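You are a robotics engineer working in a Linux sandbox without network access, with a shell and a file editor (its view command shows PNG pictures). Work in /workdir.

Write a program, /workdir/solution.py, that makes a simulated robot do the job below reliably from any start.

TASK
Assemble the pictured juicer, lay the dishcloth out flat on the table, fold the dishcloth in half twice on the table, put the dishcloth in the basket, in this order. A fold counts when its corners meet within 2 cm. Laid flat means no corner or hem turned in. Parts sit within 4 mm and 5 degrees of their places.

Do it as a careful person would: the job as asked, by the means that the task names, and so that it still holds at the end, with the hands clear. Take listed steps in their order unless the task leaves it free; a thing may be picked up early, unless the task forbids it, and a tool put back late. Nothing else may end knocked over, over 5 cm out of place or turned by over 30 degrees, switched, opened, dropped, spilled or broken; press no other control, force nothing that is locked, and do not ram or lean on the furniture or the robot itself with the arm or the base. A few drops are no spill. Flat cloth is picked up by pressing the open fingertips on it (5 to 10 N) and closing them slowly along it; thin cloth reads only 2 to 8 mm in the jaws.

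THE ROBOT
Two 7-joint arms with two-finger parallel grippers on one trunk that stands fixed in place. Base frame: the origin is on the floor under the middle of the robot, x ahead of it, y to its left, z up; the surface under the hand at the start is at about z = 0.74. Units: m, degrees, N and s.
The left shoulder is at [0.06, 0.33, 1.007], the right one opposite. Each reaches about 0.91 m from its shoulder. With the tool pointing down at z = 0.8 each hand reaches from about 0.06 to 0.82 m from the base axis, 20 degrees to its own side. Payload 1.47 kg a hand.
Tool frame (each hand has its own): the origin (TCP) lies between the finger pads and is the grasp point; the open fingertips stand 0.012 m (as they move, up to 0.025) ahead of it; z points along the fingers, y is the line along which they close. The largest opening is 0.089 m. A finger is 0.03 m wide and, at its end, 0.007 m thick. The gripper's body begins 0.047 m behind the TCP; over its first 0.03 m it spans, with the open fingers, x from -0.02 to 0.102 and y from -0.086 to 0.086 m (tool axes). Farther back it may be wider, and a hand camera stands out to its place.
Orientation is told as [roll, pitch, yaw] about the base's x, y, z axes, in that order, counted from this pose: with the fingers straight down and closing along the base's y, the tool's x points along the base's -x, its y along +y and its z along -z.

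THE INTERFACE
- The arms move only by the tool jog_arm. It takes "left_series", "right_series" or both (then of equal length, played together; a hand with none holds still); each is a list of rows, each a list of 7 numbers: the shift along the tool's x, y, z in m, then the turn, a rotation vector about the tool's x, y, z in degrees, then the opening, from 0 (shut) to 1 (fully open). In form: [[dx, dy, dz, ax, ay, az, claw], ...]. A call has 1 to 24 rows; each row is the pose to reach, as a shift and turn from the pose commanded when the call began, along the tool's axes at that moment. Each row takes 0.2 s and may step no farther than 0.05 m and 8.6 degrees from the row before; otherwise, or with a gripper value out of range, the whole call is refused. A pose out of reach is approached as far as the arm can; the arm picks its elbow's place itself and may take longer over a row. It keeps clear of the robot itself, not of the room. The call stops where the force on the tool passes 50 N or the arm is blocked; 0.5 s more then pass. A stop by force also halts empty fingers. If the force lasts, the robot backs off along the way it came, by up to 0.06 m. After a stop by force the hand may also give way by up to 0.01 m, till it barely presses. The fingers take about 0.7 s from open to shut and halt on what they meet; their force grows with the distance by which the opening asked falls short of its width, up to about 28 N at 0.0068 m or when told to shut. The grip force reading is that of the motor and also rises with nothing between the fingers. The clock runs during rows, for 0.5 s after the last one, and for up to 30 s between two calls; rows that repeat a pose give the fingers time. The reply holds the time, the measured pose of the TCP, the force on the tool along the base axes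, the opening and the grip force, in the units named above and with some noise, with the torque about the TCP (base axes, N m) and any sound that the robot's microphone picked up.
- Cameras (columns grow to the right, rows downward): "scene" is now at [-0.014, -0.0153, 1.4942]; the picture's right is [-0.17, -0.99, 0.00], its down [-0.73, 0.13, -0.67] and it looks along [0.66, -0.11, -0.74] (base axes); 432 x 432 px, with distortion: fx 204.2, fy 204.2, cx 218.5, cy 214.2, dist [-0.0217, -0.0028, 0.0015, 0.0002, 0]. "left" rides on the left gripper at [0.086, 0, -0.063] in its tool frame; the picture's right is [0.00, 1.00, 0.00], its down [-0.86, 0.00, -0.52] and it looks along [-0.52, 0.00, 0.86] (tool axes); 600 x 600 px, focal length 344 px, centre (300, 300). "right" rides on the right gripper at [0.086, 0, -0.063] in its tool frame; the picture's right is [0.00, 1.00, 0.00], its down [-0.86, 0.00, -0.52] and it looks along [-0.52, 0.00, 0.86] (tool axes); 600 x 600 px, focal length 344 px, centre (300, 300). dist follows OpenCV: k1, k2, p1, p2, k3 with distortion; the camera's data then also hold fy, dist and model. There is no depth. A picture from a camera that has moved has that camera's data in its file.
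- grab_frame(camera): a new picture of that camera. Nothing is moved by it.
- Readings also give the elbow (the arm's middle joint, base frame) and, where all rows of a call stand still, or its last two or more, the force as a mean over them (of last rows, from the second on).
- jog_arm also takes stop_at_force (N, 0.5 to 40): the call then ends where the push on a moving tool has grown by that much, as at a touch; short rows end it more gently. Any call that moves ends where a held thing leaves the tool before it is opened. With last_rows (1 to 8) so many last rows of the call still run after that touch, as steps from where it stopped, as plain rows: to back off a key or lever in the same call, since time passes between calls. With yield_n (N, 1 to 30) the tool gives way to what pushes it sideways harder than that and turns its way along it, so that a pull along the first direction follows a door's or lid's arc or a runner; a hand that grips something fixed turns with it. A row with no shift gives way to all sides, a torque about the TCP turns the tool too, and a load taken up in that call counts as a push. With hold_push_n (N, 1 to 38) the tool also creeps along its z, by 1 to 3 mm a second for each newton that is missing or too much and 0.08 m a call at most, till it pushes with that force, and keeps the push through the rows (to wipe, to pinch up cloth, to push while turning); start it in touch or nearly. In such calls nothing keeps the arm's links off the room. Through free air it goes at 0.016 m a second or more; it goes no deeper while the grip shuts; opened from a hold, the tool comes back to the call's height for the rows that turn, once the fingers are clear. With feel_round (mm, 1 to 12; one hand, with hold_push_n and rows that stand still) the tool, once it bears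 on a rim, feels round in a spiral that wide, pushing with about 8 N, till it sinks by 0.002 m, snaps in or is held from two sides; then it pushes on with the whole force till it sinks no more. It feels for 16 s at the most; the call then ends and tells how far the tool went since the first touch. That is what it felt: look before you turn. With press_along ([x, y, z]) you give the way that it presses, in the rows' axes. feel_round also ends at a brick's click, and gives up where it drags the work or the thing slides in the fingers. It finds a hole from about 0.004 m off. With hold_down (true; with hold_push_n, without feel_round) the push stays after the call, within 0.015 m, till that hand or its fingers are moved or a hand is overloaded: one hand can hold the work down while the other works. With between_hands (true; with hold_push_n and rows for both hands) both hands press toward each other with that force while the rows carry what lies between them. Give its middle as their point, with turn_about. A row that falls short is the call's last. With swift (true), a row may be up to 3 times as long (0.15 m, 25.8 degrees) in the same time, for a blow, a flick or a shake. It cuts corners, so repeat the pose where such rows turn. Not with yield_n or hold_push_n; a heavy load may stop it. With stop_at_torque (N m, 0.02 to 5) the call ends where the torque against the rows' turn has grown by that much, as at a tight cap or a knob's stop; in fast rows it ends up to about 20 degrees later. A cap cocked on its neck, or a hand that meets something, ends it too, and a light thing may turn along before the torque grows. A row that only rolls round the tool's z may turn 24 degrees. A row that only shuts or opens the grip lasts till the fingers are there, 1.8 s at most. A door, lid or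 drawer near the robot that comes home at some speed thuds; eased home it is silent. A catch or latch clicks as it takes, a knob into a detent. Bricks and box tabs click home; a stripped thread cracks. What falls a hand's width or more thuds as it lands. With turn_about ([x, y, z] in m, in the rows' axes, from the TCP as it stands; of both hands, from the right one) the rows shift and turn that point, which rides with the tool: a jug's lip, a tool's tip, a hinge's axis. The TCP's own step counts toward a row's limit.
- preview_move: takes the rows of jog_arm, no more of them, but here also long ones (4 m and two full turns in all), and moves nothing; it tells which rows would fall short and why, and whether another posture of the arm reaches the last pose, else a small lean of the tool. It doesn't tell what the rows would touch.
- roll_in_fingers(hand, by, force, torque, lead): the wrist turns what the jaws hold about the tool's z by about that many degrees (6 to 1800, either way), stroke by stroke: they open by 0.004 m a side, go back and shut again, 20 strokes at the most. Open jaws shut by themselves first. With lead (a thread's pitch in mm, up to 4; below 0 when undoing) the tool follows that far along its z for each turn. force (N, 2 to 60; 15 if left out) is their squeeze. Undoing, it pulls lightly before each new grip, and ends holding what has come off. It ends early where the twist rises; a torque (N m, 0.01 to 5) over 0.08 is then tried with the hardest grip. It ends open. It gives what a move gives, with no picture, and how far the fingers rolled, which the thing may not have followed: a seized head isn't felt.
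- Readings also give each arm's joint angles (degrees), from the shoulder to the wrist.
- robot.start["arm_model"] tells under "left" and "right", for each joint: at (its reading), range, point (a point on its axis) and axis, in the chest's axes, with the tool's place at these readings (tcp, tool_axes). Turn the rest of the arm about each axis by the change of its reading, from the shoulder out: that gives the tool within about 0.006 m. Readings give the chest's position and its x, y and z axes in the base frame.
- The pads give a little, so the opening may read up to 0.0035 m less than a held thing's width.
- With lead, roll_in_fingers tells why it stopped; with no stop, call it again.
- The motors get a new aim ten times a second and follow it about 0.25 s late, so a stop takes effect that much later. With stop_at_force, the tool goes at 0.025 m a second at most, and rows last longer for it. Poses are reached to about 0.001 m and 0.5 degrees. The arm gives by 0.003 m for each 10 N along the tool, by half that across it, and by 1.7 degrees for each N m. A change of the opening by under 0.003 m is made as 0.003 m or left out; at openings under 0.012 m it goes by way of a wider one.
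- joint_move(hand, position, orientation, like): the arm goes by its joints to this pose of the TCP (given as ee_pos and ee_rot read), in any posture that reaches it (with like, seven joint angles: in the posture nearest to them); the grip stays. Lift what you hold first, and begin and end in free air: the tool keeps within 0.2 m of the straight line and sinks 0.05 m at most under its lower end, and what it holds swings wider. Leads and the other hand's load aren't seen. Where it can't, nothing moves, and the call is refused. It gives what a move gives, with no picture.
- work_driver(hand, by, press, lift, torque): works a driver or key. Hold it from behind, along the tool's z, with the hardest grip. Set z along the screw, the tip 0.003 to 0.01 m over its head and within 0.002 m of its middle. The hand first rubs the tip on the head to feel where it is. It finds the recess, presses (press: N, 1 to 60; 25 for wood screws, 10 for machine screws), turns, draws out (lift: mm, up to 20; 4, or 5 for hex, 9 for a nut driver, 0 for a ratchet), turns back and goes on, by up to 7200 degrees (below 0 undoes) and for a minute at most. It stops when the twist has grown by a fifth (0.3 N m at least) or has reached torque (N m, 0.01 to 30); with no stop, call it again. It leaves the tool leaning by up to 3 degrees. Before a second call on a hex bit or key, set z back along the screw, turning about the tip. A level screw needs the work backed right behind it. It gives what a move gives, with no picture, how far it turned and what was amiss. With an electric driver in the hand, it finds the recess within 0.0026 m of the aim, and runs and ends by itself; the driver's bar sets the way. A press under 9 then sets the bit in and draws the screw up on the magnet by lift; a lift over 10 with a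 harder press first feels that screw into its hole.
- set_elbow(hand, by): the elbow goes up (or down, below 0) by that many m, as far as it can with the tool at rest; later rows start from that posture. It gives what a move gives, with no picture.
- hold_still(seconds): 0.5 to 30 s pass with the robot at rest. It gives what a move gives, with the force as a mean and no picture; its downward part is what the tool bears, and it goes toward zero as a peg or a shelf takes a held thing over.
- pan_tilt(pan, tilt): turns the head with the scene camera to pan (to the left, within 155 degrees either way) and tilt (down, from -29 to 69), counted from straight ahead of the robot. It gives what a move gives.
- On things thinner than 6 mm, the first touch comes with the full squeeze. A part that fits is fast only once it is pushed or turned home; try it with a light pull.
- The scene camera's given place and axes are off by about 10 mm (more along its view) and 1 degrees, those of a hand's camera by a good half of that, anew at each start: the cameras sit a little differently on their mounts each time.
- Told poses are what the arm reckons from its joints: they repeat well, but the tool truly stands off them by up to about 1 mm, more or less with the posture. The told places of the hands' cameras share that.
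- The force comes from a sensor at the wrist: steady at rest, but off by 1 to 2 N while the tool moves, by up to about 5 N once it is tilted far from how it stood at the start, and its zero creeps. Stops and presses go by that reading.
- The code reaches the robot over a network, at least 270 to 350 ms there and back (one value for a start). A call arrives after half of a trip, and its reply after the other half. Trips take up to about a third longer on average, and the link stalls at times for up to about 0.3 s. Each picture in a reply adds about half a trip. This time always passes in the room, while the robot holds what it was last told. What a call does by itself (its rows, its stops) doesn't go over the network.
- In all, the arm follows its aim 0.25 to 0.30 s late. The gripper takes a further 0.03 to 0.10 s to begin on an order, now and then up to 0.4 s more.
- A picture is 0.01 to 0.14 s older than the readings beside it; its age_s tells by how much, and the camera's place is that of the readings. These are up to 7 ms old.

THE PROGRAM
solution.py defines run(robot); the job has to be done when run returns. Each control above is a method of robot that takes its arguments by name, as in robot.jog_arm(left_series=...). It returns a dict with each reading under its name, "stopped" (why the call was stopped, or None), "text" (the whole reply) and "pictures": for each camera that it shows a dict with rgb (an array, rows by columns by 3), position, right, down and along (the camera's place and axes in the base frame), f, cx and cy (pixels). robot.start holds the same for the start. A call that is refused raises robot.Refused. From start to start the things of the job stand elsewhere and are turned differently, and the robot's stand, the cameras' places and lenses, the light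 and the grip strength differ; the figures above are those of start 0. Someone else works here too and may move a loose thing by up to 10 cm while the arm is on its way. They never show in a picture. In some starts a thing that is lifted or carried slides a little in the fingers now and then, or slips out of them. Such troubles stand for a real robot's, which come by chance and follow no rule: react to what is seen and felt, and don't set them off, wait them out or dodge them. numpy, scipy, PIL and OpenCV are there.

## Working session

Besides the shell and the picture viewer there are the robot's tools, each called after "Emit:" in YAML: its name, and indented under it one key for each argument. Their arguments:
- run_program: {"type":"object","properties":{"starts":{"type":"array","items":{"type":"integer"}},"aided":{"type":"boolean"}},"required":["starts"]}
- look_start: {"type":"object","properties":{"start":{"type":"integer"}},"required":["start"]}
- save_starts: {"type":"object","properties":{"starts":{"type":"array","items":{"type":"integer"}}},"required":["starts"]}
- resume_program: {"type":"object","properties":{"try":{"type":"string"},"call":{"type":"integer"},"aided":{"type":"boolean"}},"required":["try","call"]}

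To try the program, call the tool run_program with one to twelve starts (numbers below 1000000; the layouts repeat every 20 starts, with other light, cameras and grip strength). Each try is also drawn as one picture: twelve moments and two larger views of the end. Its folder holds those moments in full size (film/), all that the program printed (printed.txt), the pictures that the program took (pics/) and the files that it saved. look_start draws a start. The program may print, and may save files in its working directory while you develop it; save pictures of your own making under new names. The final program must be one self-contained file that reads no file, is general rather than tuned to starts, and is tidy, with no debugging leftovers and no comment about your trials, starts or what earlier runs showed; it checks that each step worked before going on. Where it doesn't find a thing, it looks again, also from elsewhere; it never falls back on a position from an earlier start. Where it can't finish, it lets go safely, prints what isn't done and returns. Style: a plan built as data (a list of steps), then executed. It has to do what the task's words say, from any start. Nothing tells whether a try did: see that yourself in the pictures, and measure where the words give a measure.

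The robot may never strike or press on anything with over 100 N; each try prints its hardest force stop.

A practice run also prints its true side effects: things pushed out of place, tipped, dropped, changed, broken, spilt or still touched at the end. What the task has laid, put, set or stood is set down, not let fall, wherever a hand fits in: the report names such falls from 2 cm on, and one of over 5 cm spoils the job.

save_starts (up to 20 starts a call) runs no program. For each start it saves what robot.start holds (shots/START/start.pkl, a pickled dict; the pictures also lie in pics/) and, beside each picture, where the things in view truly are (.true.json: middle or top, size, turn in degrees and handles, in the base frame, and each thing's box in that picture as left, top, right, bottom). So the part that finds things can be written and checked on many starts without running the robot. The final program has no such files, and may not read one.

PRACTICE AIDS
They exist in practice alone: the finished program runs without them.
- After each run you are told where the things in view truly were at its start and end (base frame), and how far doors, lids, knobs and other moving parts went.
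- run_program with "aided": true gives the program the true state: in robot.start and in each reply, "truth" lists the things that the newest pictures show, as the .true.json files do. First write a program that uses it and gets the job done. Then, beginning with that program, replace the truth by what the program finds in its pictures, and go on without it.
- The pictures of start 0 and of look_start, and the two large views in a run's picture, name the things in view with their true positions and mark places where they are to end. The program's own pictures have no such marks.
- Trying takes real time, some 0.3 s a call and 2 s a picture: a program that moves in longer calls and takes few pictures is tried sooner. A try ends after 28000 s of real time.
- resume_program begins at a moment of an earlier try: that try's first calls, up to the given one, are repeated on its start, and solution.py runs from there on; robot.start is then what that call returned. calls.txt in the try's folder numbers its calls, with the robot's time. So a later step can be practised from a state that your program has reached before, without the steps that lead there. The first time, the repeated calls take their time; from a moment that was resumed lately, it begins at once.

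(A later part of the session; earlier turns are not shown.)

```bash
cd /workdir; for s in 181 216; do grep -E "^ST|STOP|OOR|Error" runs/072_start$s/log.txt | cut -c1-150; echo; done
```

```text
ST ===== 0.334 -0.552 1.9
ST     [6.6, -44.6, -75.3, 177.2, 37.1, -0.6, -19.0] [-0.129, -0.403, 1.225] [ 0.2942 -0.5304  0.8093]
ST     [39.9, -57.4, -96.4, 170.2, 37.8, -23.6, -21.0] [-0.098, -0.5299, 1.1599] [ 0.3486 -0.5286  0.7791]
ST     [31.1, -57.5, -101.7, 172.9, 33.7, -19.7, -27.7] [-0.13, -0.5049, 1.1551] [ 0.3098 -0.5301  0.7584]
ST     [-29.3, -7.5, 1.8, 125.2, 2.5, 59.0, 59.4] [0.073, -0.3349, 1.3039] [ 0.4566 -0.5287  0.9722]
ST     [-6.6, 36.2, 22.7, 70.5, 5.6, 64.7, 29.5] [0.2729, -0.3341, 1.215] [ 0.7192 -0.1643  0.9868]
ST     [-0.2, 48.5, 23.5, 50.8, 2.6, 70.2, 25.2] [0.3111, -0.31, 1.1651] [ 0.754  -0.1168  0.9901]
ST ===== 0.334 -0.559 3
ST     [7.0, -42.8, -75.6, 174.9, 39.4, 2.6, -22.3] [-0.122, -0.4029, 1.2311] [ 0.2945 -0.5379  0.8095]
ST     [39.3, -56.3, -95.7, 168.7, 40.7, -20.6, -24.0] [-0.0982, -0.527, 1.1651] [ 0.3486 -0.5346  0.7794]
ST     [31.0, -56.2, -101.0, 171.1, 36.8, -16.5, -30.5] [-0.1269, -0.5018, 1.1619] [ 0.31   -0.5366  0.7582]
ST     [-27.0, -6.8, -1.3, 124.5, 2.3, 59.0, 57.7] [0.075, -0.3391, 1.3042] [ 0.4568 -0.5359  0.9715]
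ST     [-3.5, 35.4, 17.9, 70.5, 8.9, 65.0, 27.9] [0.271, -0.3269, 1.2171] [ 0.7192 -0.1652  0.9878]
ST     [1.8, 47.8, 19.1, 51.0, 6.3, 70.3, 24.1] [0.31, -0.3052, 1.1671] [ 0.7536 -0.1171  0.9896]
ST ===== 0.336 -0.552 1.9
ST     [7.9, -44.8, -75.7, 176.9, 37.7, -1.3, -19.2] [-0.1279, -0.4082, 1.2239] [ 0.2968 -0.5301  0.8091]
ST     [40.4, -57.3, -96.0, 170.1, 38.3, -23.8, -20.8] [-0.0961, -0.5321, 1.1609] [ 0.3499 -0.528   0.7798]
ST     [32.0, -57.7, -101.7, 172.7, 34.1, -20.3, -27.4] [-0.128, -0.5081, 1.1552] [ 0.3119 -0.5299  0.7585]
ST     [-29.0, -7.2, 1.4, 125.0, 2.9, 58.7, 59.2] [0.0741, -0.3359, 1.3041] [ 0.4587 -0.5295  0.9716]
ST     [-6.3, 36.4, 22.4, 70.1, 5.6, 65.0, 29.6] [0.2741, -0.3341, 1.2142] [ 0.7198 -0.1652  0.9868]
ST     [-0.1, 48.5, 23.3, 50.6, 2.8, 70.4, 25.2] [0.3121, -0.31, 1.1651] [ 0.7544 -0.1169  0.9898]
ST ===== 0.338 -0.552 2.5
ST     [8.5, -44.9, -76.4, 176.8, 36.8, -1.3, -18.9] [-0.128, -0.4098, 1.2228] [ 0.2984 -0.5302  0.8093]
ST     [40.9, -57.2, -96.4, 169.9, 37.5, -23.6, -20.5] [-0.0941, -0.533, 1.1609] [ 0.3525 -0.5277  0.7795]
ST     [32.4, -57.3, -102.1, 172.3, 33.4, -19.4, -27.2] [-0.126, -0.5088, 1.156] [ 0.3142 -0.5294  0.758 ]
ST     [-27.3, -6.7, 0.0, 124.3, 2.5, 59.1, 59.0] [0.0762, -0.3378, 1.304] [ 0.4611 -0.5287  0.9718]
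ST     [-5.5, 35.9, 21.0, 70.3, 6.5, 64.9, 29.3] [0.272, -0.3319, 1.216] [ 0.7197 -0.1654  0.9885]
ST     [0.4, 47.8, 22.0, 51.5, 3.7, 69.9, 24.9] [0.3099, -0.3092, 1.168] [ 0.7536 -0.1175  0.9899]

ST ===== 0.332 -0.552 1.9
ST     [5.8, -44.2, -74.7, 177.1, 37.6, 0.4, -19.5] [-0.128, -0.4, 1.2271] [ 0.2928 -0.5303  0.8092]
ST     [39.1, -56.5, -95.5, 170.4, 38.8, -22.6, -21.3] [-0.099, -0.526, 1.164] [ 0.3463 -0.5279  0.7801]
ST     [30.7, -56.9, -101.3, 172.9, 34.5, -18.9, -28.2] [-0.1301, -0.502, 1.1589] [ 0.308  -0.5301  0.7584]
ST     [-29.9, -7.6, 2.2, 125.4, 2.5, 59.0, 59.2] [0.072, -0.335, 1.304] [ 0.4547 -0.5292  0.9709]
ST     [-7.0, 36.2, 23.4, 70.6, 5.0, 64.5, 29.8] [0.2729, -0.335, 1.215] [ 0.7198 -0.1652  0.9882]
ST     [-0.5, 48.4, 24.0, 51.2, 1.9, 69.8, 25.7] [0.311, -0.3109, 1.1661] [ 0.7547 -0.1173  0.9893]
ST ===== 0.334 -0.552 4
ST     [5.8, -43.0, -74.8, 175.9, 37.9, 3.3, -21.2] [-0.124, -0.4, 1.2311] [ 0.2947 -0.5308  0.8099]
ST     [39.0, -55.5, -95.3, 169.5, 39.8, -19.6, -23.3] [-0.097, -0.524, 1.169] [ 0.3488 -0.5273  0.7797]
ST     [30.8, -55.5, -100.9, 171.8, 35.9, -15.6, -30.1] [-0.126, -0.5009, 1.165] [ 0.3105 -0.5297  0.7582]
ST     [-26.9, -7.6, -0.5, 125.4, 2.2, 58.7, 57.5] [0.0719, -0.3359, 1.304] [ 0.4565 -0.5287  0.9715]
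ST     [-5.2, 35.9, 20.6, 70.4, 6.9, 64.8, 29.0] [0.272, -0.3311, 1.216] [ 0.7197 -0.1644  0.9873]
ST     [0.7, 48.2, 21.6, 50.6, 4.0, 70.5, 24.6] [0.3109, -0.308, 1.1659] [ 0.7541 -0.1171  0.9906]
ST ===== 0.334 -0.552 0
ST     [7.7, -46.0, -75.4, 178.2, 38.2, -4.0, -18.3] [-0.133, -0.4071, 1.22] [ 0.2943 -0.5292  0.8091]
ST     [40.8, -58.8, -96.5, 170.6, 37.8, -26.7, -19.8] [-0.098, -0.5349, 1.1538] [ 0.3484 -0.5294  0.7791]
ST     [32.1, -59.3, -102.2, 173.5, 33.4, -23.4, -26.4] [-0.1309, -0.51, 1.1471] [ 0.3103 -0.5298  0.7582]
ST     [-32.0, -7.6, 4.2, 125.4, 2.9, 58.5, 60.7] [0.0729, -0.3339, 1.3039] [ 0.4568 -0.5301  0.9714]
ST     [-6.1, 40.4, 25.6, 64.6, 2.5, 66.4, 29.6] [0.2869, -0.3311, 1.1989] [ 0.7313 -0.1489  0.9885]
ST     [-1.2, 49.0, 25.8, 50.4, 0.4, 70.6, 26.3] [0.3119, -0.312, 1.1639] [ 0.754  -0.1174  0.99  ]
ST ===== 0.345 -0.552 2
ST     [12.0, -45.6, -77.6, 176.2, 37.4, -3.5, -18.2] [-0.1258, -0.422, 1.2201] [ 0.3053 -0.53    0.8093]
ST     [43.5, -58.2, -97.6, 169.2, 37.4, -25.7, -19.3] [-0.0879, -0.5419, 1.1559] [ 0.3571 -0.5283  0.7765]
ST     [34.7, -58.2, -102.0, 172.1, 33.6, -22.0, -25.4] [-0.12, -0.5168, 1.1521] [ 0.3199 -0.5294  0.7589]
ST     [-26.3, -5.8, -0.6, 123.5, 2.4, 58.7, 60.1] [0.08, -0.341, 1.304] [ 0.4674 -0.5285  0.9712]
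ST     [-4.9, 36.0, 20.4, 70.1, 6.7, 64.9, 29.3] [0.2732, -0.33, 1.2149] [ 0.7206 -0.1644  0.9874]
ST     [0.8, 48.3, 21.5, 50.4, 4.0, 70.6, 24.7] [0.3111, -0.3069, 1.166] [ 0.7538 -0.1167  0.9903]
```

```bash
cd /workdir && for d in runs/05[3-9]_start* runs/06[0-3]_start*; do s=${d##*start}; l=$((s%20)); if [ $l = 1 -o $l = 16 ] && [ -f $d/log.txt ]; then echo $d; grep -B1 -A3 "^scooped" $d/log.txt | grep -E "jog_a" | cut -c1-110; fi; done; python3 dev/ulooks.py 66 216 | tail -2
```

```text
runs/054_start81
runs/054_start96
runs/055_start81
  #494 1152.2 jog_a 13  r [0.3135, -0.538, 0.7604] [-45.9, 0.5, 91.3] F[3.09, -1.53, 11.17] w0.0039   
  #496 1158.5 jog_a 24  r [0.5926, -0.5335, 0.8627] [0.0, 0.0, 90.9] F[0.3, -0.5, 0.2] w0.0027   
  #497 1161.4 jog_a 10  r [0.6866, -0.5311, 0.7747] [12.2, 0.8, 91.0] F[-0.4, -0.6, 1.9] w0.0027   
  #535 1251.8 jog_a 13  r [0.3136, -0.5409, 0.7608] [-45.8, 0.4, 91.8] F[3.52, -0.88, 8.57] w0.006   
  #537 1258.1 jog_a 24  r [0.4583, -0.5399, 0.9781] [-3.9, 0.0, 91.3] F[0.3, -0.5, -0.5] w0.0045   
runs/055_start96
  #391 898.3 jog_a 13  r [0.3118, -0.5353, 0.7596] [-45.9, 0.1, 91.0] F[2.66, 0.72, 10.76] w0.0044   
  #393 904.6 jog_a 24  r [0.5952, -0.531, 0.8612] [-0.2, -0.1, 90.7] F[-0.4, -0.1, -0.2] w0.003   
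  #394 907.4 jog_a 10  r [0.6909, -0.5296, 0.7764] [12.1, 1.1, 90.8] F[-1.3, -0.4, 5.1] w0.003   
  #432 995.1 jog_a 13  r [0.3109, -0.5391, 0.7604] [-45.6, 0.2, 91.3] F[1.56, 0.88, 7.03] w0.0067   
  #434 1001.4 jog_a 24  r [0.4564, -0.5382, 0.9779] [-4.1, -0.1, 91.2] F[-0.1, -0.2, -0.1] w0.0056   
runs/059_start121
  #310 727.5 jog_a 13  r [0.3116, -0.5431, 0.7597] [-45.7, 0.2, 91.1] F[2.35, 1.05, 4.42] w0.0034   
  #312 734.1 jog_a 24  r [0.5929, -0.5388, 0.8626] [0.0, 0.0, 90.8] F[-0.6, -0.5, -0.1] w0.0027   
  #313 737.0 jog_a 10  r [0.6884, -0.5373, 0.7763] [12.2, 0.9, 91.1] F[-0.5, -0.5, 4.2] w0.0027   
  #352 828.4 jog_a 13  r [0.3123, -0.5264, 0.762] [-45.8, 0.0, 91.7] F[3.13, 1.55, 5.47] w0.0065   
  #354 834.9 jog_a 24  r [0.4564, -0.5244, 0.9714] [-4.0, -0.1, 91.4] F[0.0, -0.4, -0.2] w0.0057   
runs/059_start136
  #393 966.6 jog_a 13  r [0.3113, -0.5454, 0.7607] [-45.7, 0.2, 90.8] F[2.24, -0.03, 8.05] w0.0035   
  #395 973.0 jog_a 24  r [0.5935, -0.5426, 0.8639] [-0.2, 0.0, 90.4] F[0.0, -1.1, 0.8] w0.0028   
  #396 976.1 jog_a 10  r [0.6887, -0.5418, 0.7768] [12.1, 1.0, 90.5] F[-0.3, -1.8, 3.2] w0.0028   
  #435 1069.4 jog_a 13  r [0.3125, -0.5317, 0.7622] [-46.0, 0.2, 92.0] F[5.17, 0.68, 11.05] w0.0053   
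  #437 1075.7 jog_a 24  r [0.457, -0.531, 0.9717] [-3.8, 0.2, 91.8] F[0.3, -1.1, 0.7] w0.0049   
runs/061_start136
runs/062_start161
runs/062_start176
  #375 803.6 jog_a 13  r [0.3136, -0.5427, 0.761] [-46.0, 0.3, 91.7] F[3.57, 0.3, 11.21] w0.0044   
  #376 809.3 jog_a 24  r [0.5933, -0.536, 0.8621] [-0.2, -0.2, 91.2] F[0.2, 0.3, 0.1] w0.0027   
  #377 812.1 jog_a 10  r [0.6875, -0.5333, 0.7755] [12.1, 1.0, 91.8] F[0.3, 0.2, 2.1] w0.0027   
  #413 897.8 jog_a 13  r [0.3141, -0.5238, 0.7608] [-45.7, 0.2, 91.9] F[2.82, 0.66, 7.92] w0.0064   
  #414 903.4 jog_a 24  r [0.4587, -0.5225, 0.9718] [-3.9, -0.1, 91.9] F[0.2, 0.1, -0.4] w0.0048   
  #415 909.0 jog_a 24  r [0.703, -0.1384, 0.9872] [-20.2, -1.3, 159.3] F[0.5, -0.5, -0.2] w0.0048   
runs/063_start161
runs/063_start96
397 0.49 [ 0.522 -0.541] sides [144. 396. 146. 394.] cuts [2. 4. 5. 2.] askew 1 [[0.323, -0.473], [0.326, -0.617], [0.721, -0.612], [0.717, -0.465]]
417 0.25 [ 0.615 -0.54 ] sides [149. 197. 146. 199.] cuts [3. 3. 2. 4.] askew 2 [[0.513, -0.468], [0.518, -0.617], [0.715, -0.61], [0.712, -0.464]]
```

```bash
cd /workdir && cp dev/sol_066.py solution.py && wc solution.py && cat dev/build.sh && ls dev | tail -50 && cat src/c_juicer.py
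```

```text
  2154  12419 108087 solution.py
#!/bin/bash
# build.sh [experiment file]: with a file, a practice build; without, the final program
cd /workdir
if [ -n "$1" ]; then cat src/*.py dev/hook.py "$1" > solution.py; else cat src/*.py | grep -v '^ *log(' | grep -v '^ *SPY.snap()' > solution.py; fi
python3 -m py_compile solution.py && rm -rf __pycache__
t1.py
t183.py
t2.py
t_cal.py
t_cal2.py
t_cal3.py
t_cone.py
t_find.py
t_hang.py
t_heap.py
t_ik.py
t_lay.py
t_open.py
t_reach.py
t_room.py
t_side.py
t_state.py
t_stow.py
t_sup.py
t_tilt.py
top.py
two.py
uend.py
ulooks.py
x1.py
x10.py
x10h.py
x11.py
x12.py
x13.py
x14.py
x15.py
x16.py
x17.py
x18.py
x19.py
x2.py
x20.py
x21.py
x22.py
x23.py
x24.py
x25.py
x3.py
x4.py
x5.py
x6.py
x7.py
x8.py
x9.py


# ---------------------------------------------------------------- assembling the juicer

@dataclass(frozen=True)
class Fitting:
    """How a part is taken and where it sits.

    The fingertips reach down to `tips` over its foot and `aside` from its axis, around a
    spot `width` thick.  Seated, its foot is `seat` over the foot of `base`, the part that
    centres it, and has `play` to either side.  If it bears within `taper` of its seat, it has
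    wedged; if more than `slack` short of it, it stands on a rim.
    """
    part: Part
    base: Part
    seat: float
    tips: float
    width: float
    aside: float = 0.0
    play: float = 0.0
    taper: tuple = (0.0, 0.0)
    slack: float = 0.007
    clicks: bool = False


CUP_TAPER = 4.5
HANDLE_BEARING = -90.0
LONGEST_SLIDE = 0.014
PITCHES = (0, 7, -7, 14, -14)
PITCH_RANGE = (-55, 30)
RIGHTS_ITSELF = 45
LEAFLET_MARGIN = 0.05
PART_SURVEY = (((0.45, 0.3), 0.46, 40, 31), ((0.48, 0.25), 0.42, 90, 10), ((0.45, 0.35), 0.42, 180, 0),
               ((0.5, 0.1), 0.46, 180, -20), ((0.45, 0.15), 0.42, 260, 10))
CLOTH_SURVEY = (((0.36, -0.5), 0.42, 180, 0), ((0.45, -0.3), 0.42, 180, 0), ((0.6, -0.15), 0.47, 180, -25),
                ((0.5, -0.1), 0.42, 100, 10), ((0.5, -0.15), 0.42, 260, 10), ((0.55, -0.1), 0.48, 320, 31),
                ((0.36, -0.2), 0.46, 180, 31), ((0.36, -0.38), 0.46, 180, 15), ((0.76, -0.4), 0.46, 180, -10),
                ((0.76, -0.24), 0.46, 180, -15))


def survey(body, hand, stations):
    return body.survey(hand, [viewpoint((*xy, TABLE), *rest) for xy, *rest in stations])


def hand_points(tool, opening):
    """Points on the outside of the fingers and under the gripper's body."""
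    body = itertools.product(np.linspace(-0.02, 0.102, 7), np.linspace(-0.05, 0.05, 5), [-0.047])
    return np.vstack([*finger_points(opening), *body]) @ axes_of(tool).T + tool[:3]


def carried(tool, start, end, twist=0.0):
    """The tool pose that takes a held part from one sighting to another, twisted on its axis."""
    change = end.axes @ turn(twist * UP) @ start.axes.T
    return pose_of(end.foot + change @ (tool[:3] - start.foot), change @ axes_of(tool))


class Juicer:
    """The parts, where they were last seen, and the left hand's work on them."""

    def __init__(self, body):
        self.body = body
        self.seen, self.homes, self.stack, self.views = {}, {}, [STAND], []
        self.handle, self.load, self.farthest = HANDLE_BEARING, None, 0.8

    # Looking

    def search(self):
        """Find the stand and the loose parts from high above."""
        self.body.park("right")
        self.views, taken = survey(self.body, "left", PART_SURVEY), []
        for part in PARTS:
            if part is STAND or part not in self.stack:
                seen = scan_rings(part, self.views, np.array([0.5, 0.22, TRAY]), (0.3, 0.44), 0.002, taken)
                log("search", part.name, seen, SPY.foot(part))
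                if self.is_likely(seen, 0.5) or part not in self.seen:
                    taken.append((seen.foot, part.radius))
                    self.note(part, replace(seen, foot=np.r_[seen.foot[:2], support(part, self.views, seen)]))
        self.farthest = min(self.farthest, max(seen.foot[0] for seen in self.seen.values()) + 0.11)

    def is_likely(self, seen, score):
        """Whether a sighting fits well, and is not of the pictures on the leaflet behind the parts."""
        return seen.score > score and seen.foot[0] < self.farthest

    def note(self, part, seen):
        """Remember where a part is; the parts that are assembled move together."""
        shift = np.r_[(seen.foot - self.seen.get(part, seen).foot)[:2], 0]
        if part in self.stack and length(shift) > 0.004:
            for other in self.stack:
                self.seen[other] = replace(self.seen[other], foot=self.seen[other].foot + shift)
        self.seen[part] = seen
        if self.is_loose(part):
            self.homes[part] = seen

    def is_loose(self, part):
        return self.seen[part].foot[2] < TRAY + 0.002

    def from_above(self, part, rolls=(0, 45, -45, 90, -90)):
        """A picture from as straight above a part as the arm can get."""
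        body, target = self.body, self.seen[part].foot + part.height * UP
        inward = body.arms["left"].heading(target) + 180
        for slant, roll in itertools.product((0, 15, 30), rolls):
            tool = viewpoint(target, 0.19, inward + roll, slant)
            if body.reaches("left", tool, at_height(tool, max(tool[2], self.level()))):
                self.travel(tool, FULL_OPENING)
                return body.look("left")
        raise Trouble(f"the {part.name} is out of reach")

    def true_up(self):
        """Shift the left camera's mount so that the stand is seen on the table, in one place from all sides."""
        terms, feet = [], []
        for roll in (100, -100, 0):
            view = self.from_above(STAND, (roll, roll / 2, 0))
            seen = fit_rings(STAND, view, scan_rings(STAND, [view], self.seen[STAND].foot, 0.008), 3)
            terms.append(np.c_[np.eye(3, 2), -view.axes])
            feet.append(seen.foot - self.seen[STAND].foot)
        terms, feet = np.vstack([*terms, 0.2 * np.eye(3, 5, 2)]), np.r_[np.ravel(feet), np.zeros(3)]
        answer = np.linalg.lstsq(terms, feet)[0]
        log("true_up", answer, terms @ answer - feet)
        if abs(terms @ answer - feet).max() < 0.0015:
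            self.body.cameras["left"][0][:3] += answer[2:]

    def locate(self, part):
        """Measure a part from above; look farther afield if it has gone."""
        for _ in range(4):
            view, foot = self.from_above(part), self.seen[part].foot
            near = scan_rings(part, [view], foot, 0.008)
            log("locate", part.name, near, SPY.foot(part))
            if near.score > 0.58:
                self.note(part, fit_rings(part, view, near))
                return view
            taken = [(seen.foot, other.radius) for other, seen in self.seen.items()
                     if other is not part and not (part in self.stack and other in self.stack)]
            far = scan_rings(part, [view], foot, 0.14, 0.002, taken)
            log("  far", far)
            if not self.is_likely(far, 0.55):
                self.search()
            elif part in self.stack:
                self.note(part, far)
            else:
                self.note(part, replace(far, foot=np.r_[far.foot[:2], support(part, [view], far)]))
                self.views = survey(self.body, "left", PART_SURVEY)
        raise Trouble(f"the {part.name} is not to be seen standing anywhere")

    # Moving

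    def top(self, parts):
        return max(self.seen[part].foot[2] + part.height for part in parts)

    def level(self):
        """The height at which the empty hand clears all parts."""
        return self.top(self.seen) + 0.06

    def travel(self, goal, opening=None, hanging=0.0):
        """Take the left hand to a pose, over all the parts on the way."""
        self.body.travel("left", goal, self.level() + hanging, opening)

    def clearance(self, part, tool, opening):
        """The hand's distance from the other parts and from the cup's handle, up to 15 mm."""
        posts = [(seen.foot, other.radius, other.height) for other, seen in self.seen.items() if other is not part]
        if CUP in self.stack:
            posts.append((self.seen[CUP].foot + np.r_[0.072 * toward(self.handle), 0], 0.02, CUP.height))
        points = hand_points(tool, opening)
        return min(0.015, *(np.maximum(np.linalg.norm(points[:, :2] - foot[:2], axis=1) - radius,
                                       points[:, 2] - foot[2] - height).min() for foot, radius, height in posts))

    def grasps(self, fitting, views):
        """Ways to take an upright part, as (side, yaw, lean, yaw at its seat)."""
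        part, level = fitting.part, np.zeros(2)
        if part is CUP:
            handle = handle_bearing(views, self.seen[part])
            return [(handle + 180, handle + flip, toward(handle) * CUP_TAPER, HANDLE_BEARING + flip)
                    for flip in (-90, 90)]
        if part is SIEVE:
            tab = tab_bearing(views, self.seen[part])
            return [(side, side, level, self.handle + 180) for side in (tab, tab + 180)]
        return [(0, yaw, level, self.handle + 180) for yaw in range(0, 360, 15)]

    def choose_grasp(self, fitting, views, opening):
        """The reachable grasp with the most room, and the hand's yaw at the part's seat."""
        part, arm, choices = fitting.part, self.body.arms["left"], []
        for (side, yaw, lean, seat_yaw), pitch in itertools.product(self.grasps(fitting, views), PITCHES):
            tips = fitting.tips + FINGER_WIDTH / 2 * abs(toward(pitch)[1])
            tool = tips_at(fitting.aside * toward(side), tips, yaw, lean + pitch * toward(yaw), fitting.width)
            tool = carried(tool, Sighting(np.zeros(3)), self.seen[part])
            rolls = abs(arm.roll(tool)) + abs(arm.roll(pose(self.seen[STAND].foot, 0, seat_yaw)))
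            camera_to_leaflet = max(0.3, -toward(yaw)[0]) * (part is SIEVE)
            merit = (self.clearance(part, tool, opening) - 0.02 * camera_to_leaflet - 1e-5 * rolls
                     - 0.001 * abs(pitch))
            choices.append((merit, tool, seat_yaw))
        for _, tool, seat_yaw in sorted(choices, key=lambda choice: -choice[0]):
            if self.body.reaches("left", tool, at_height(tool, self.level() + fitting.tips)):
                return tool, seat_yaw
        raise Trouble(f"the {part.name} is out of reach")

    def holds(self):
        return self.body.opening["left"] == 0 and self.body.width("left") > 0.0007

    def let_go(self, fitting, seen):
        body = self.body
        body.grip("left", fitting.width + 0.008, rows=2)
        self.seen[fitting.part], self.load = seen, None
        body.move("left", at_height(body.aim["left"], seen.foot[2] + fitting.part.height + 0.045))

    def take(self, fitting):
        """Grasp a part and lift it; tell how it is held, or None if that has not worked."""
        body, part = self.body, fitting.part
        above = self.locate(part)
        seen, opening = self.seen[part], fitting.width + (0.022 if fitting.width < 0.02 else 0.014)
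        tool, _ = self.choose_grasp(fitting, [above, *self.views], opening)
        self.travel(at_height(tool, seen.foot[2] + part.height + 0.085), FULL_OPENING)
        slanted = body.look("left")
        again = fit_rings(part, slanted, seen)
        log("take", seen, again, SPY.foot(part))
        if again.score < 0.4 or length(again.foot - seen.foot) > 0.007:
            return None
        tool, seat_yaw = self.choose_grasp(fitting, [above, slanted], opening)
        body.settle("left", np.r_[at_height(tool, max(tool[2], seen.foot[2] + part.height + 0.034)), opening])
        if body.move("left", tool, stop_at_force=6):
            return None
        body.grip("left", 0, rows=4)
        if not -0.0033 < body.width("left") - fitting.width < 0.0022:
            body.grip("left", opening)
            return None
        grasp = body.tool("left")
        if not fitting.aside:
            closing = axes_of(grasp)[:, 1]
            seen = replace(seen, foot=seen.foot - closing * (closing @ (seen.foot - grasp[:3])))
        log("held", seen, SPY.foot(part))
        self.load = fitting, carried(grasp, seen, self.homes[part])
        body.move("left", shifted(body.aim["left"], z=0.02), step=0.01)
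        return grasp, seen, seat_yaw

    def seat_of(self, fitting):
        """Where a part belongs: on its base, and as near the stand's axis as its play allows."""
        foot = self.seen[fitting.base].foot + fitting.seat * UP
        off = (self.seen[STAND].foot - foot)[:2]
        return Sighting(foot + np.r_[unit(off) * min(length(off), fitting.play), 0])

    def lower(self, seat, force=4):
        """Lower the held part till it bears; tell how far short of its seat that is."""
        self.body.move("left", shifted(seat, z=-0.008), stop_at_force=force, step=0.003)
        return self.body.tool("left")[2] - seat[2]

    def insert(self, fitting, seat):
        """Lower the held part into its seat, feeling for it if it lands on a rim.

        A part that has slid in the fingers is home before the hand is, and may leave them there.
        """
        body, short = self.body, self.lower(seat)
        log("touch", round(short * 1000, 1), SPY.foot(fitting.part), SPY.foot(fitting.base))
        if fitting.taper[0] < short < fitting.taper[1] and self.holds():
            short = self.lower(seat, force=9)
            log("pushed", round(short * 1000, 1), SPY.foot(fitting.part), SPY.foot(fitting.base))
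        if fitting.slack < short < 0.03 and self.holds():
            body.move("left", body.aim["left"], wait=3, hold_push_n=9, feel_round=5)
            body.move("left", shifted(body.aim["left"], z=0.003))
            short = self.lower(at_height(body.aim["left"], seat[2]))
            log("felt", round(short * 1000, 1), SPY.foot(fitting.part), SPY.foot(fitting.base))
        return -0.004 < short < (fitting.slack if fitting.clicks else LONGEST_SLIDE) or not self.holds()

    def put(self, fitting, grasp, held, seat_yaw):
        """Set the held part in its seat, or back where it stood if it does not go in."""
        body, goal = self.body, self.seat_of(fitting)
        seat = carried(grasp, held, goal, seat_yaw - grasp[5])
        over = shifted(seat, z=self.top(self.stack) - goal.foot[2] + 0.022)
        self.travel(over, hanging=fitting.tips)
        body.settle("left", over)
        if self.holds() and self.insert(fitting, seat):
            self.let_go(fitting, goal)
            return True
        self.put_back()
        return False

    def put_back(self):
        """Set a part that is still in the hand back where it stood."""
        if self.load and self.holds():
            fitting, tool = self.load
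            with suppress(Trouble):
                self.travel(shifted(tool, z=0.035), hanging=fitting.tips + 0.015)
            self.lower(tool)
            self.let_go(fitting, self.homes[fitting.part])
        self.load = None

    def press(self, fitting):
        """Press a part home with the shut fingertips; tell whether it is home."""
        body, seen = self.body, self.seen[fitting.part]
        tool = tips_at(seen.foot, seen.foot[2] + fitting.part.height, body.aim["left"][5])
        for force in (28, 36):
            self.travel(shifted(tool, z=0.03), 0.0)
            body.settle("left", shifted(tool, z=0.01))
            body.move("left", shifted(tool, z=-0.016), stop_at_force=force, step=0.002)
            clicked, short = body.heard_click(), body.tool("left")[2] - tool[2]
            log("press", round(short * 1000, 1), clicked, SPY.foot(fitting.part))
            body.move("left", shifted(tool, z=0.02))
            if clicked:
                return True
        return abs(short) < 0.002

    def righted(self, part):
        """A picture from above a part; if the strainer shows askew in it, its high side is pressed down first."""
        for _ in range(3):
            view = self.from_above(part)
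            seen = fit_rings(STRAINER, view, self.seen[STRAINER], 5)
            log("   tilt", seen, SPY.foot(STRAINER))
            if length(seen.tilt) < 4.5:
                break
            high = seen.foot + seen.axes @ np.r_[0.054 * unit(across(seen.tilt)), STRAINER.height]
            tool = tips_at(high, high[2], 180 + wrap(bearing(seen.tilt), 180))
            self.travel(shifted(tool, z=0.02), 0.0)
            self.body.move("left", shifted(tool, z=-0.016), stop_at_force=8, step=0.003)
            self.body.move("left", shifted(tool, z=0.03))
        return view

    def sits(self, fitting):
        """Whether the part is seen in its place."""
        part, goal = fitting.part, self.seen[fitting.base].foot + fitting.seat * UP
        view = self.righted(part) if part in (STRAINER, SIEVE) else self.from_above(part)
        seen = self.seen[part] = fit_rings(part, view, scan_rings(part, [view], goal, 0.012))
        log("sits", seen, SPY.foot(part))
        if part is CUP:
            self.handle = handle_bearing([view], seen)
        if part in (SIEVE, LIME, LEMON):
            self.note(STRAINER, fit_rings(STRAINER, view, self.seen[STRAINER]))
            log("   around", self.seen[STRAINER], SPY.foot(STRAINER))
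            goal[:2] = self.seen[STRAINER].foot[:2]
        return seen.score > 0.5 and length(seen.foot - goal) < (0.008 if part is GRIP else 0.004)

    # Standing up a fallen cone

    def find_cone(self, cone):
        """How a cone rests on the table or the tray; None if it is not seen there."""
        others = {part: seen for part, seen in self.seen.items() if part is not cone}
        views = survey(self.body, "left", PART_SURVEY)
        xy = spot_cone(cone, views, others, self.farthest - LEAFLET_MARGIN)
        floor = support(cone, views, Sighting(np.r_[xy, TABLE]))
        seen = fit_cone(cone, views, others, xy, floor)
        log("cone", seen, length(seen.tilt), floor, SPY.foot(cone))
        if seen.score < 0.4:
            return None
        self.note(cone, Sighting(np.r_[seen.foot[:2], floor]))
        return seen

    def has_room(self, cone, tool, opening, gap):
        """Whether the leaning hand reaches a pose, with its wrist clear of the other parts and the leaflet."""
        line = [tool - np.r_[back * axes_of(tool)[:, 2], 0, 0, 0] for back in (0, 0.05, 0.1)]
        return (all(self.clearance(cone, each, opening) > gap for each in line)
                and max(each[0] for each in line) < self.farthest - LEAFLET_MARGIN
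                and self.body.reaches("left", tool, at_height(tool, self.level() + 0.03)))

    def lying_grasps(self, fitting, seen):
        """Grasps across a lying cone's base, each with how far the hand can raise the cone's tip from there."""
        side, (least, most) = bearing(seen.axes[:2, 2]), PITCH_RANGE
        for pitch in sorted(range(least, most + 1, 5), key=abs):
            lowest = self.seen[fitting.part].foot[2] + 0.003 + FINGER_WIDTH / 2 * abs(toward(pitch)[1])
            for yaw, rise in ((side, most - pitch), (side + 180, pitch - least)):
                lean = pitch * toward(yaw)
                tips = seen.foot + 0.004 * seen.axes[:, 2] + 0.009 * axes_of(pose(lean, 0, yaw, lean))[:, 2]
                tool = tips_at(tips, max(tips[2], lowest), yaw, lean, fitting.width)
                yield tool, rise * (length(seen.tilt) - rise < RIGHTS_ITSELF)

    def plan_turnover(self, fitting, seen, opening):
        """A grasp of a lying cone, and the pose that sets it down where the tray has become free.

        If the hand has no room to lean far enough to right it, it is laid there, pointing to the free side.
        """
        cone, place = fitting.part, (self.homes[CUP].foot + self.homes[STRAINER].foot) / 2
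        grasps = sorted(self.lying_grasps(fitting, seen), key=lambda each: -each[1])
        for gap, twist, (tool, rise) in itertools.product((0.002, -0.008), (0, 15, -15), grasps):
            grasp = carried(tool, seen, seen, twist)
            if self.has_room(cone, grasp, opening, gap):
                for side in (-90 if rise else 90) + np.array([0, 30, -30, 60, -60]):
                    goal = resting(cone, place[:2], place[2], side, length(seen.tilt) - rise)
                    release = carried(tool, seen, goal, side - bearing(seen.axes[:2, 2]))
                    if self.has_room(cone, release, opening, 0.002):
                        log("turnover", rise, twist, side, grasp, release)
                        return grasp, release
        raise Trouble(f"the fallen {cone.name} cannot be taken")

    def stand_up(self, fitting):
        """Turn a cone over until it is no longer seen lying."""
        body, opening = self.body, fitting.width + 0.018
        for _ in range(4):
            seen = self.find_cone(fitting.part)
            if not seen or length(seen.tilt) < RIGHTS_ITSELF:
                return
            grasp, release = self.plan_turnover(fitting, seen, opening)
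            self.travel(shifted(grasp, z=0.06), opening, hanging=0.03)
            body.move("left", grasp, stop_at_force=4)
            body.grip("left", 0, rows=4)
            log("cone held", body.width("left"), SPY.foot(fitting.part))
            if abs(body.width("left") - fitting.width) < 0.007:
                self.load = fitting, grasp
                self.travel(shifted(release, z=0.02), hanging=0.03)
                self.lower(release)
            body.grip("left", opening, rows=3)
            self.load = None
        raise Trouble(f"the {fitting.part.name} does not stand up")

    # Assembling

    def fit(self, fitting):
        """Put one part on the juicer."""
        log("=====", fitting.part.name)
        for attempt in range(6):
            if (attempt or fitting.base is STAND) and self.is_loose(fitting.part):
                self.locate(self.stack[-1])
            if attempt and fitting.part in CONE_COLOURS:
                self.stand_up(fitting)
            taken = self.take(fitting)
            if (taken and self.put(fitting, *taken) and (not fitting.clicks or self.press(fitting))
                    and self.sits(fitting)):
                self.stack.append(fitting.part)
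                return
            log("RETRY", SPY.foot(fitting.part))
        raise Trouble(f"the {fitting.part.name} does not sit in its place")


FITTINGS = (
    Fitting(CUP, STAND, seat=0.016, tips=0.05, width=0.0056, aside=0.0507, taper=(0.0025, 0.014)),
    Fitting(STRAINER, CUP, seat=0.063, tips=0.006, width=0.01, play=0.0018),
    Fitting(SIEVE, STRAINER, seat=0.004, tips=0.007, width=0.004, aside=0.03, play=0.0012, slack=0.0025),
    Fitting(LIME, STRAINER, seat=0.004, tips=0.005, width=0.038, taper=(0.006, 0.018), slack=0.006, clicks=True),
    Fitting(LEMON, LIME, seat=0.0, tips=0.005, width=0.058, play=0.001),
    Fitting(DOME, STRAINER, seat=0.016, tips=0.0555, width=0.012, play=0.002),
    Fitting(GRIP, DOME, seat=0.0545, tips=0.006, width=0.029, taper=(0.006, 0.015), slack=0.006, clicks=True),
)
```

```bash
cd /workdir && cat src/f_plan.py && wc src/*
```

```text
# ---------------------------------------------------------------- the plan

SETBACKS = 8


@dataclass(frozen=True)
class Step:
    """An action that raises Trouble unless it has worked, and how to recover from that.

    After a trouble, work goes on with the last step that finds things as it needs them.
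    """
    goal: str
    action: Callable
    recover: Callable
    ready: Callable = lambda: True


def make_plan(body, juicer, cloth):
    return [
        Step("find the juicer's parts", juicer.search, juicer.put_back),
        Step("true up the left camera", juicer.true_up, juicer.put_back),
        *(Step(f"fit the {fitting.part.name}", partial(juicer.fit, fitting), juicer.put_back) for fitting in FITTINGS),
        Step("find the dishcloth and the basket", cloth.search, juicer.put_back),
        Step("lay the dishcloth out flat", cloth.spread, cloth.put_down),
        Step("fold the dishcloth once", cloth.fold_lengthwise, cloth.recover, cloth.is_flat),
        Step("turn the dishcloth to the table's edge", cloth.turn_to_edge, cloth.recover, cloth.is_strip),
        Step("fold the dishcloth again", cloth.fold_across, cloth.recover, cloth.is_in_lane),
        Step("put the dishcloth in the basket", cloth.stow, cloth.recover, cloth.is_packet),
        Step("slide the basket back", cloth.return_basket, cloth.put_down),
        Step("take the hands clear", partial(body.park, "right"), cloth.put_down),
    ]


def attempt(action, goal, troubles):
    """Whether an action has worked."""
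    try:
        log("STEP", goal)
        action()
    except troubles as trouble:
        print(f"could not {goal}: {trouble}")
        log("TROUBLE", trouble)
        return False
    return True


def execute(plan, troubles):
    """Work through the steps; tell which are not done."""
    count, setbacks = 0, 0
    while count < len(plan) and setbacks <= SETBACKS:
        if attempt(plan[count].action, plan[count].goal, troubles):
            count += 1
            continue
        setbacks += 1
        for _ in range(3):
            if attempt(plan[count].recover, "let go and look again", troubles):
                break
        while not plan[count].ready():
            count -= 1
    return [step.goal for step in plan[count:]]


def run(robot):
    body = Body(robot)
    juicer = Juicer(body)
    undone = execute(make_plan(body, juicer, Cloth(body, juicer)), (Trouble, ValueError, robot.Refused))
    print("not done: " + "; ".join(undone) if undone else "done")
   525   2686  24098 src/a_base.py
   216   1337  10431 src/b_parts.py
   426   2397  22155 src/c_juicer.py
   273   1648  14105 src/d_outline.py
   707   4304  37872 src/e_cloth.py
    68    260   2496 src/f_plan.py
  2215  12632 111157 total
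```

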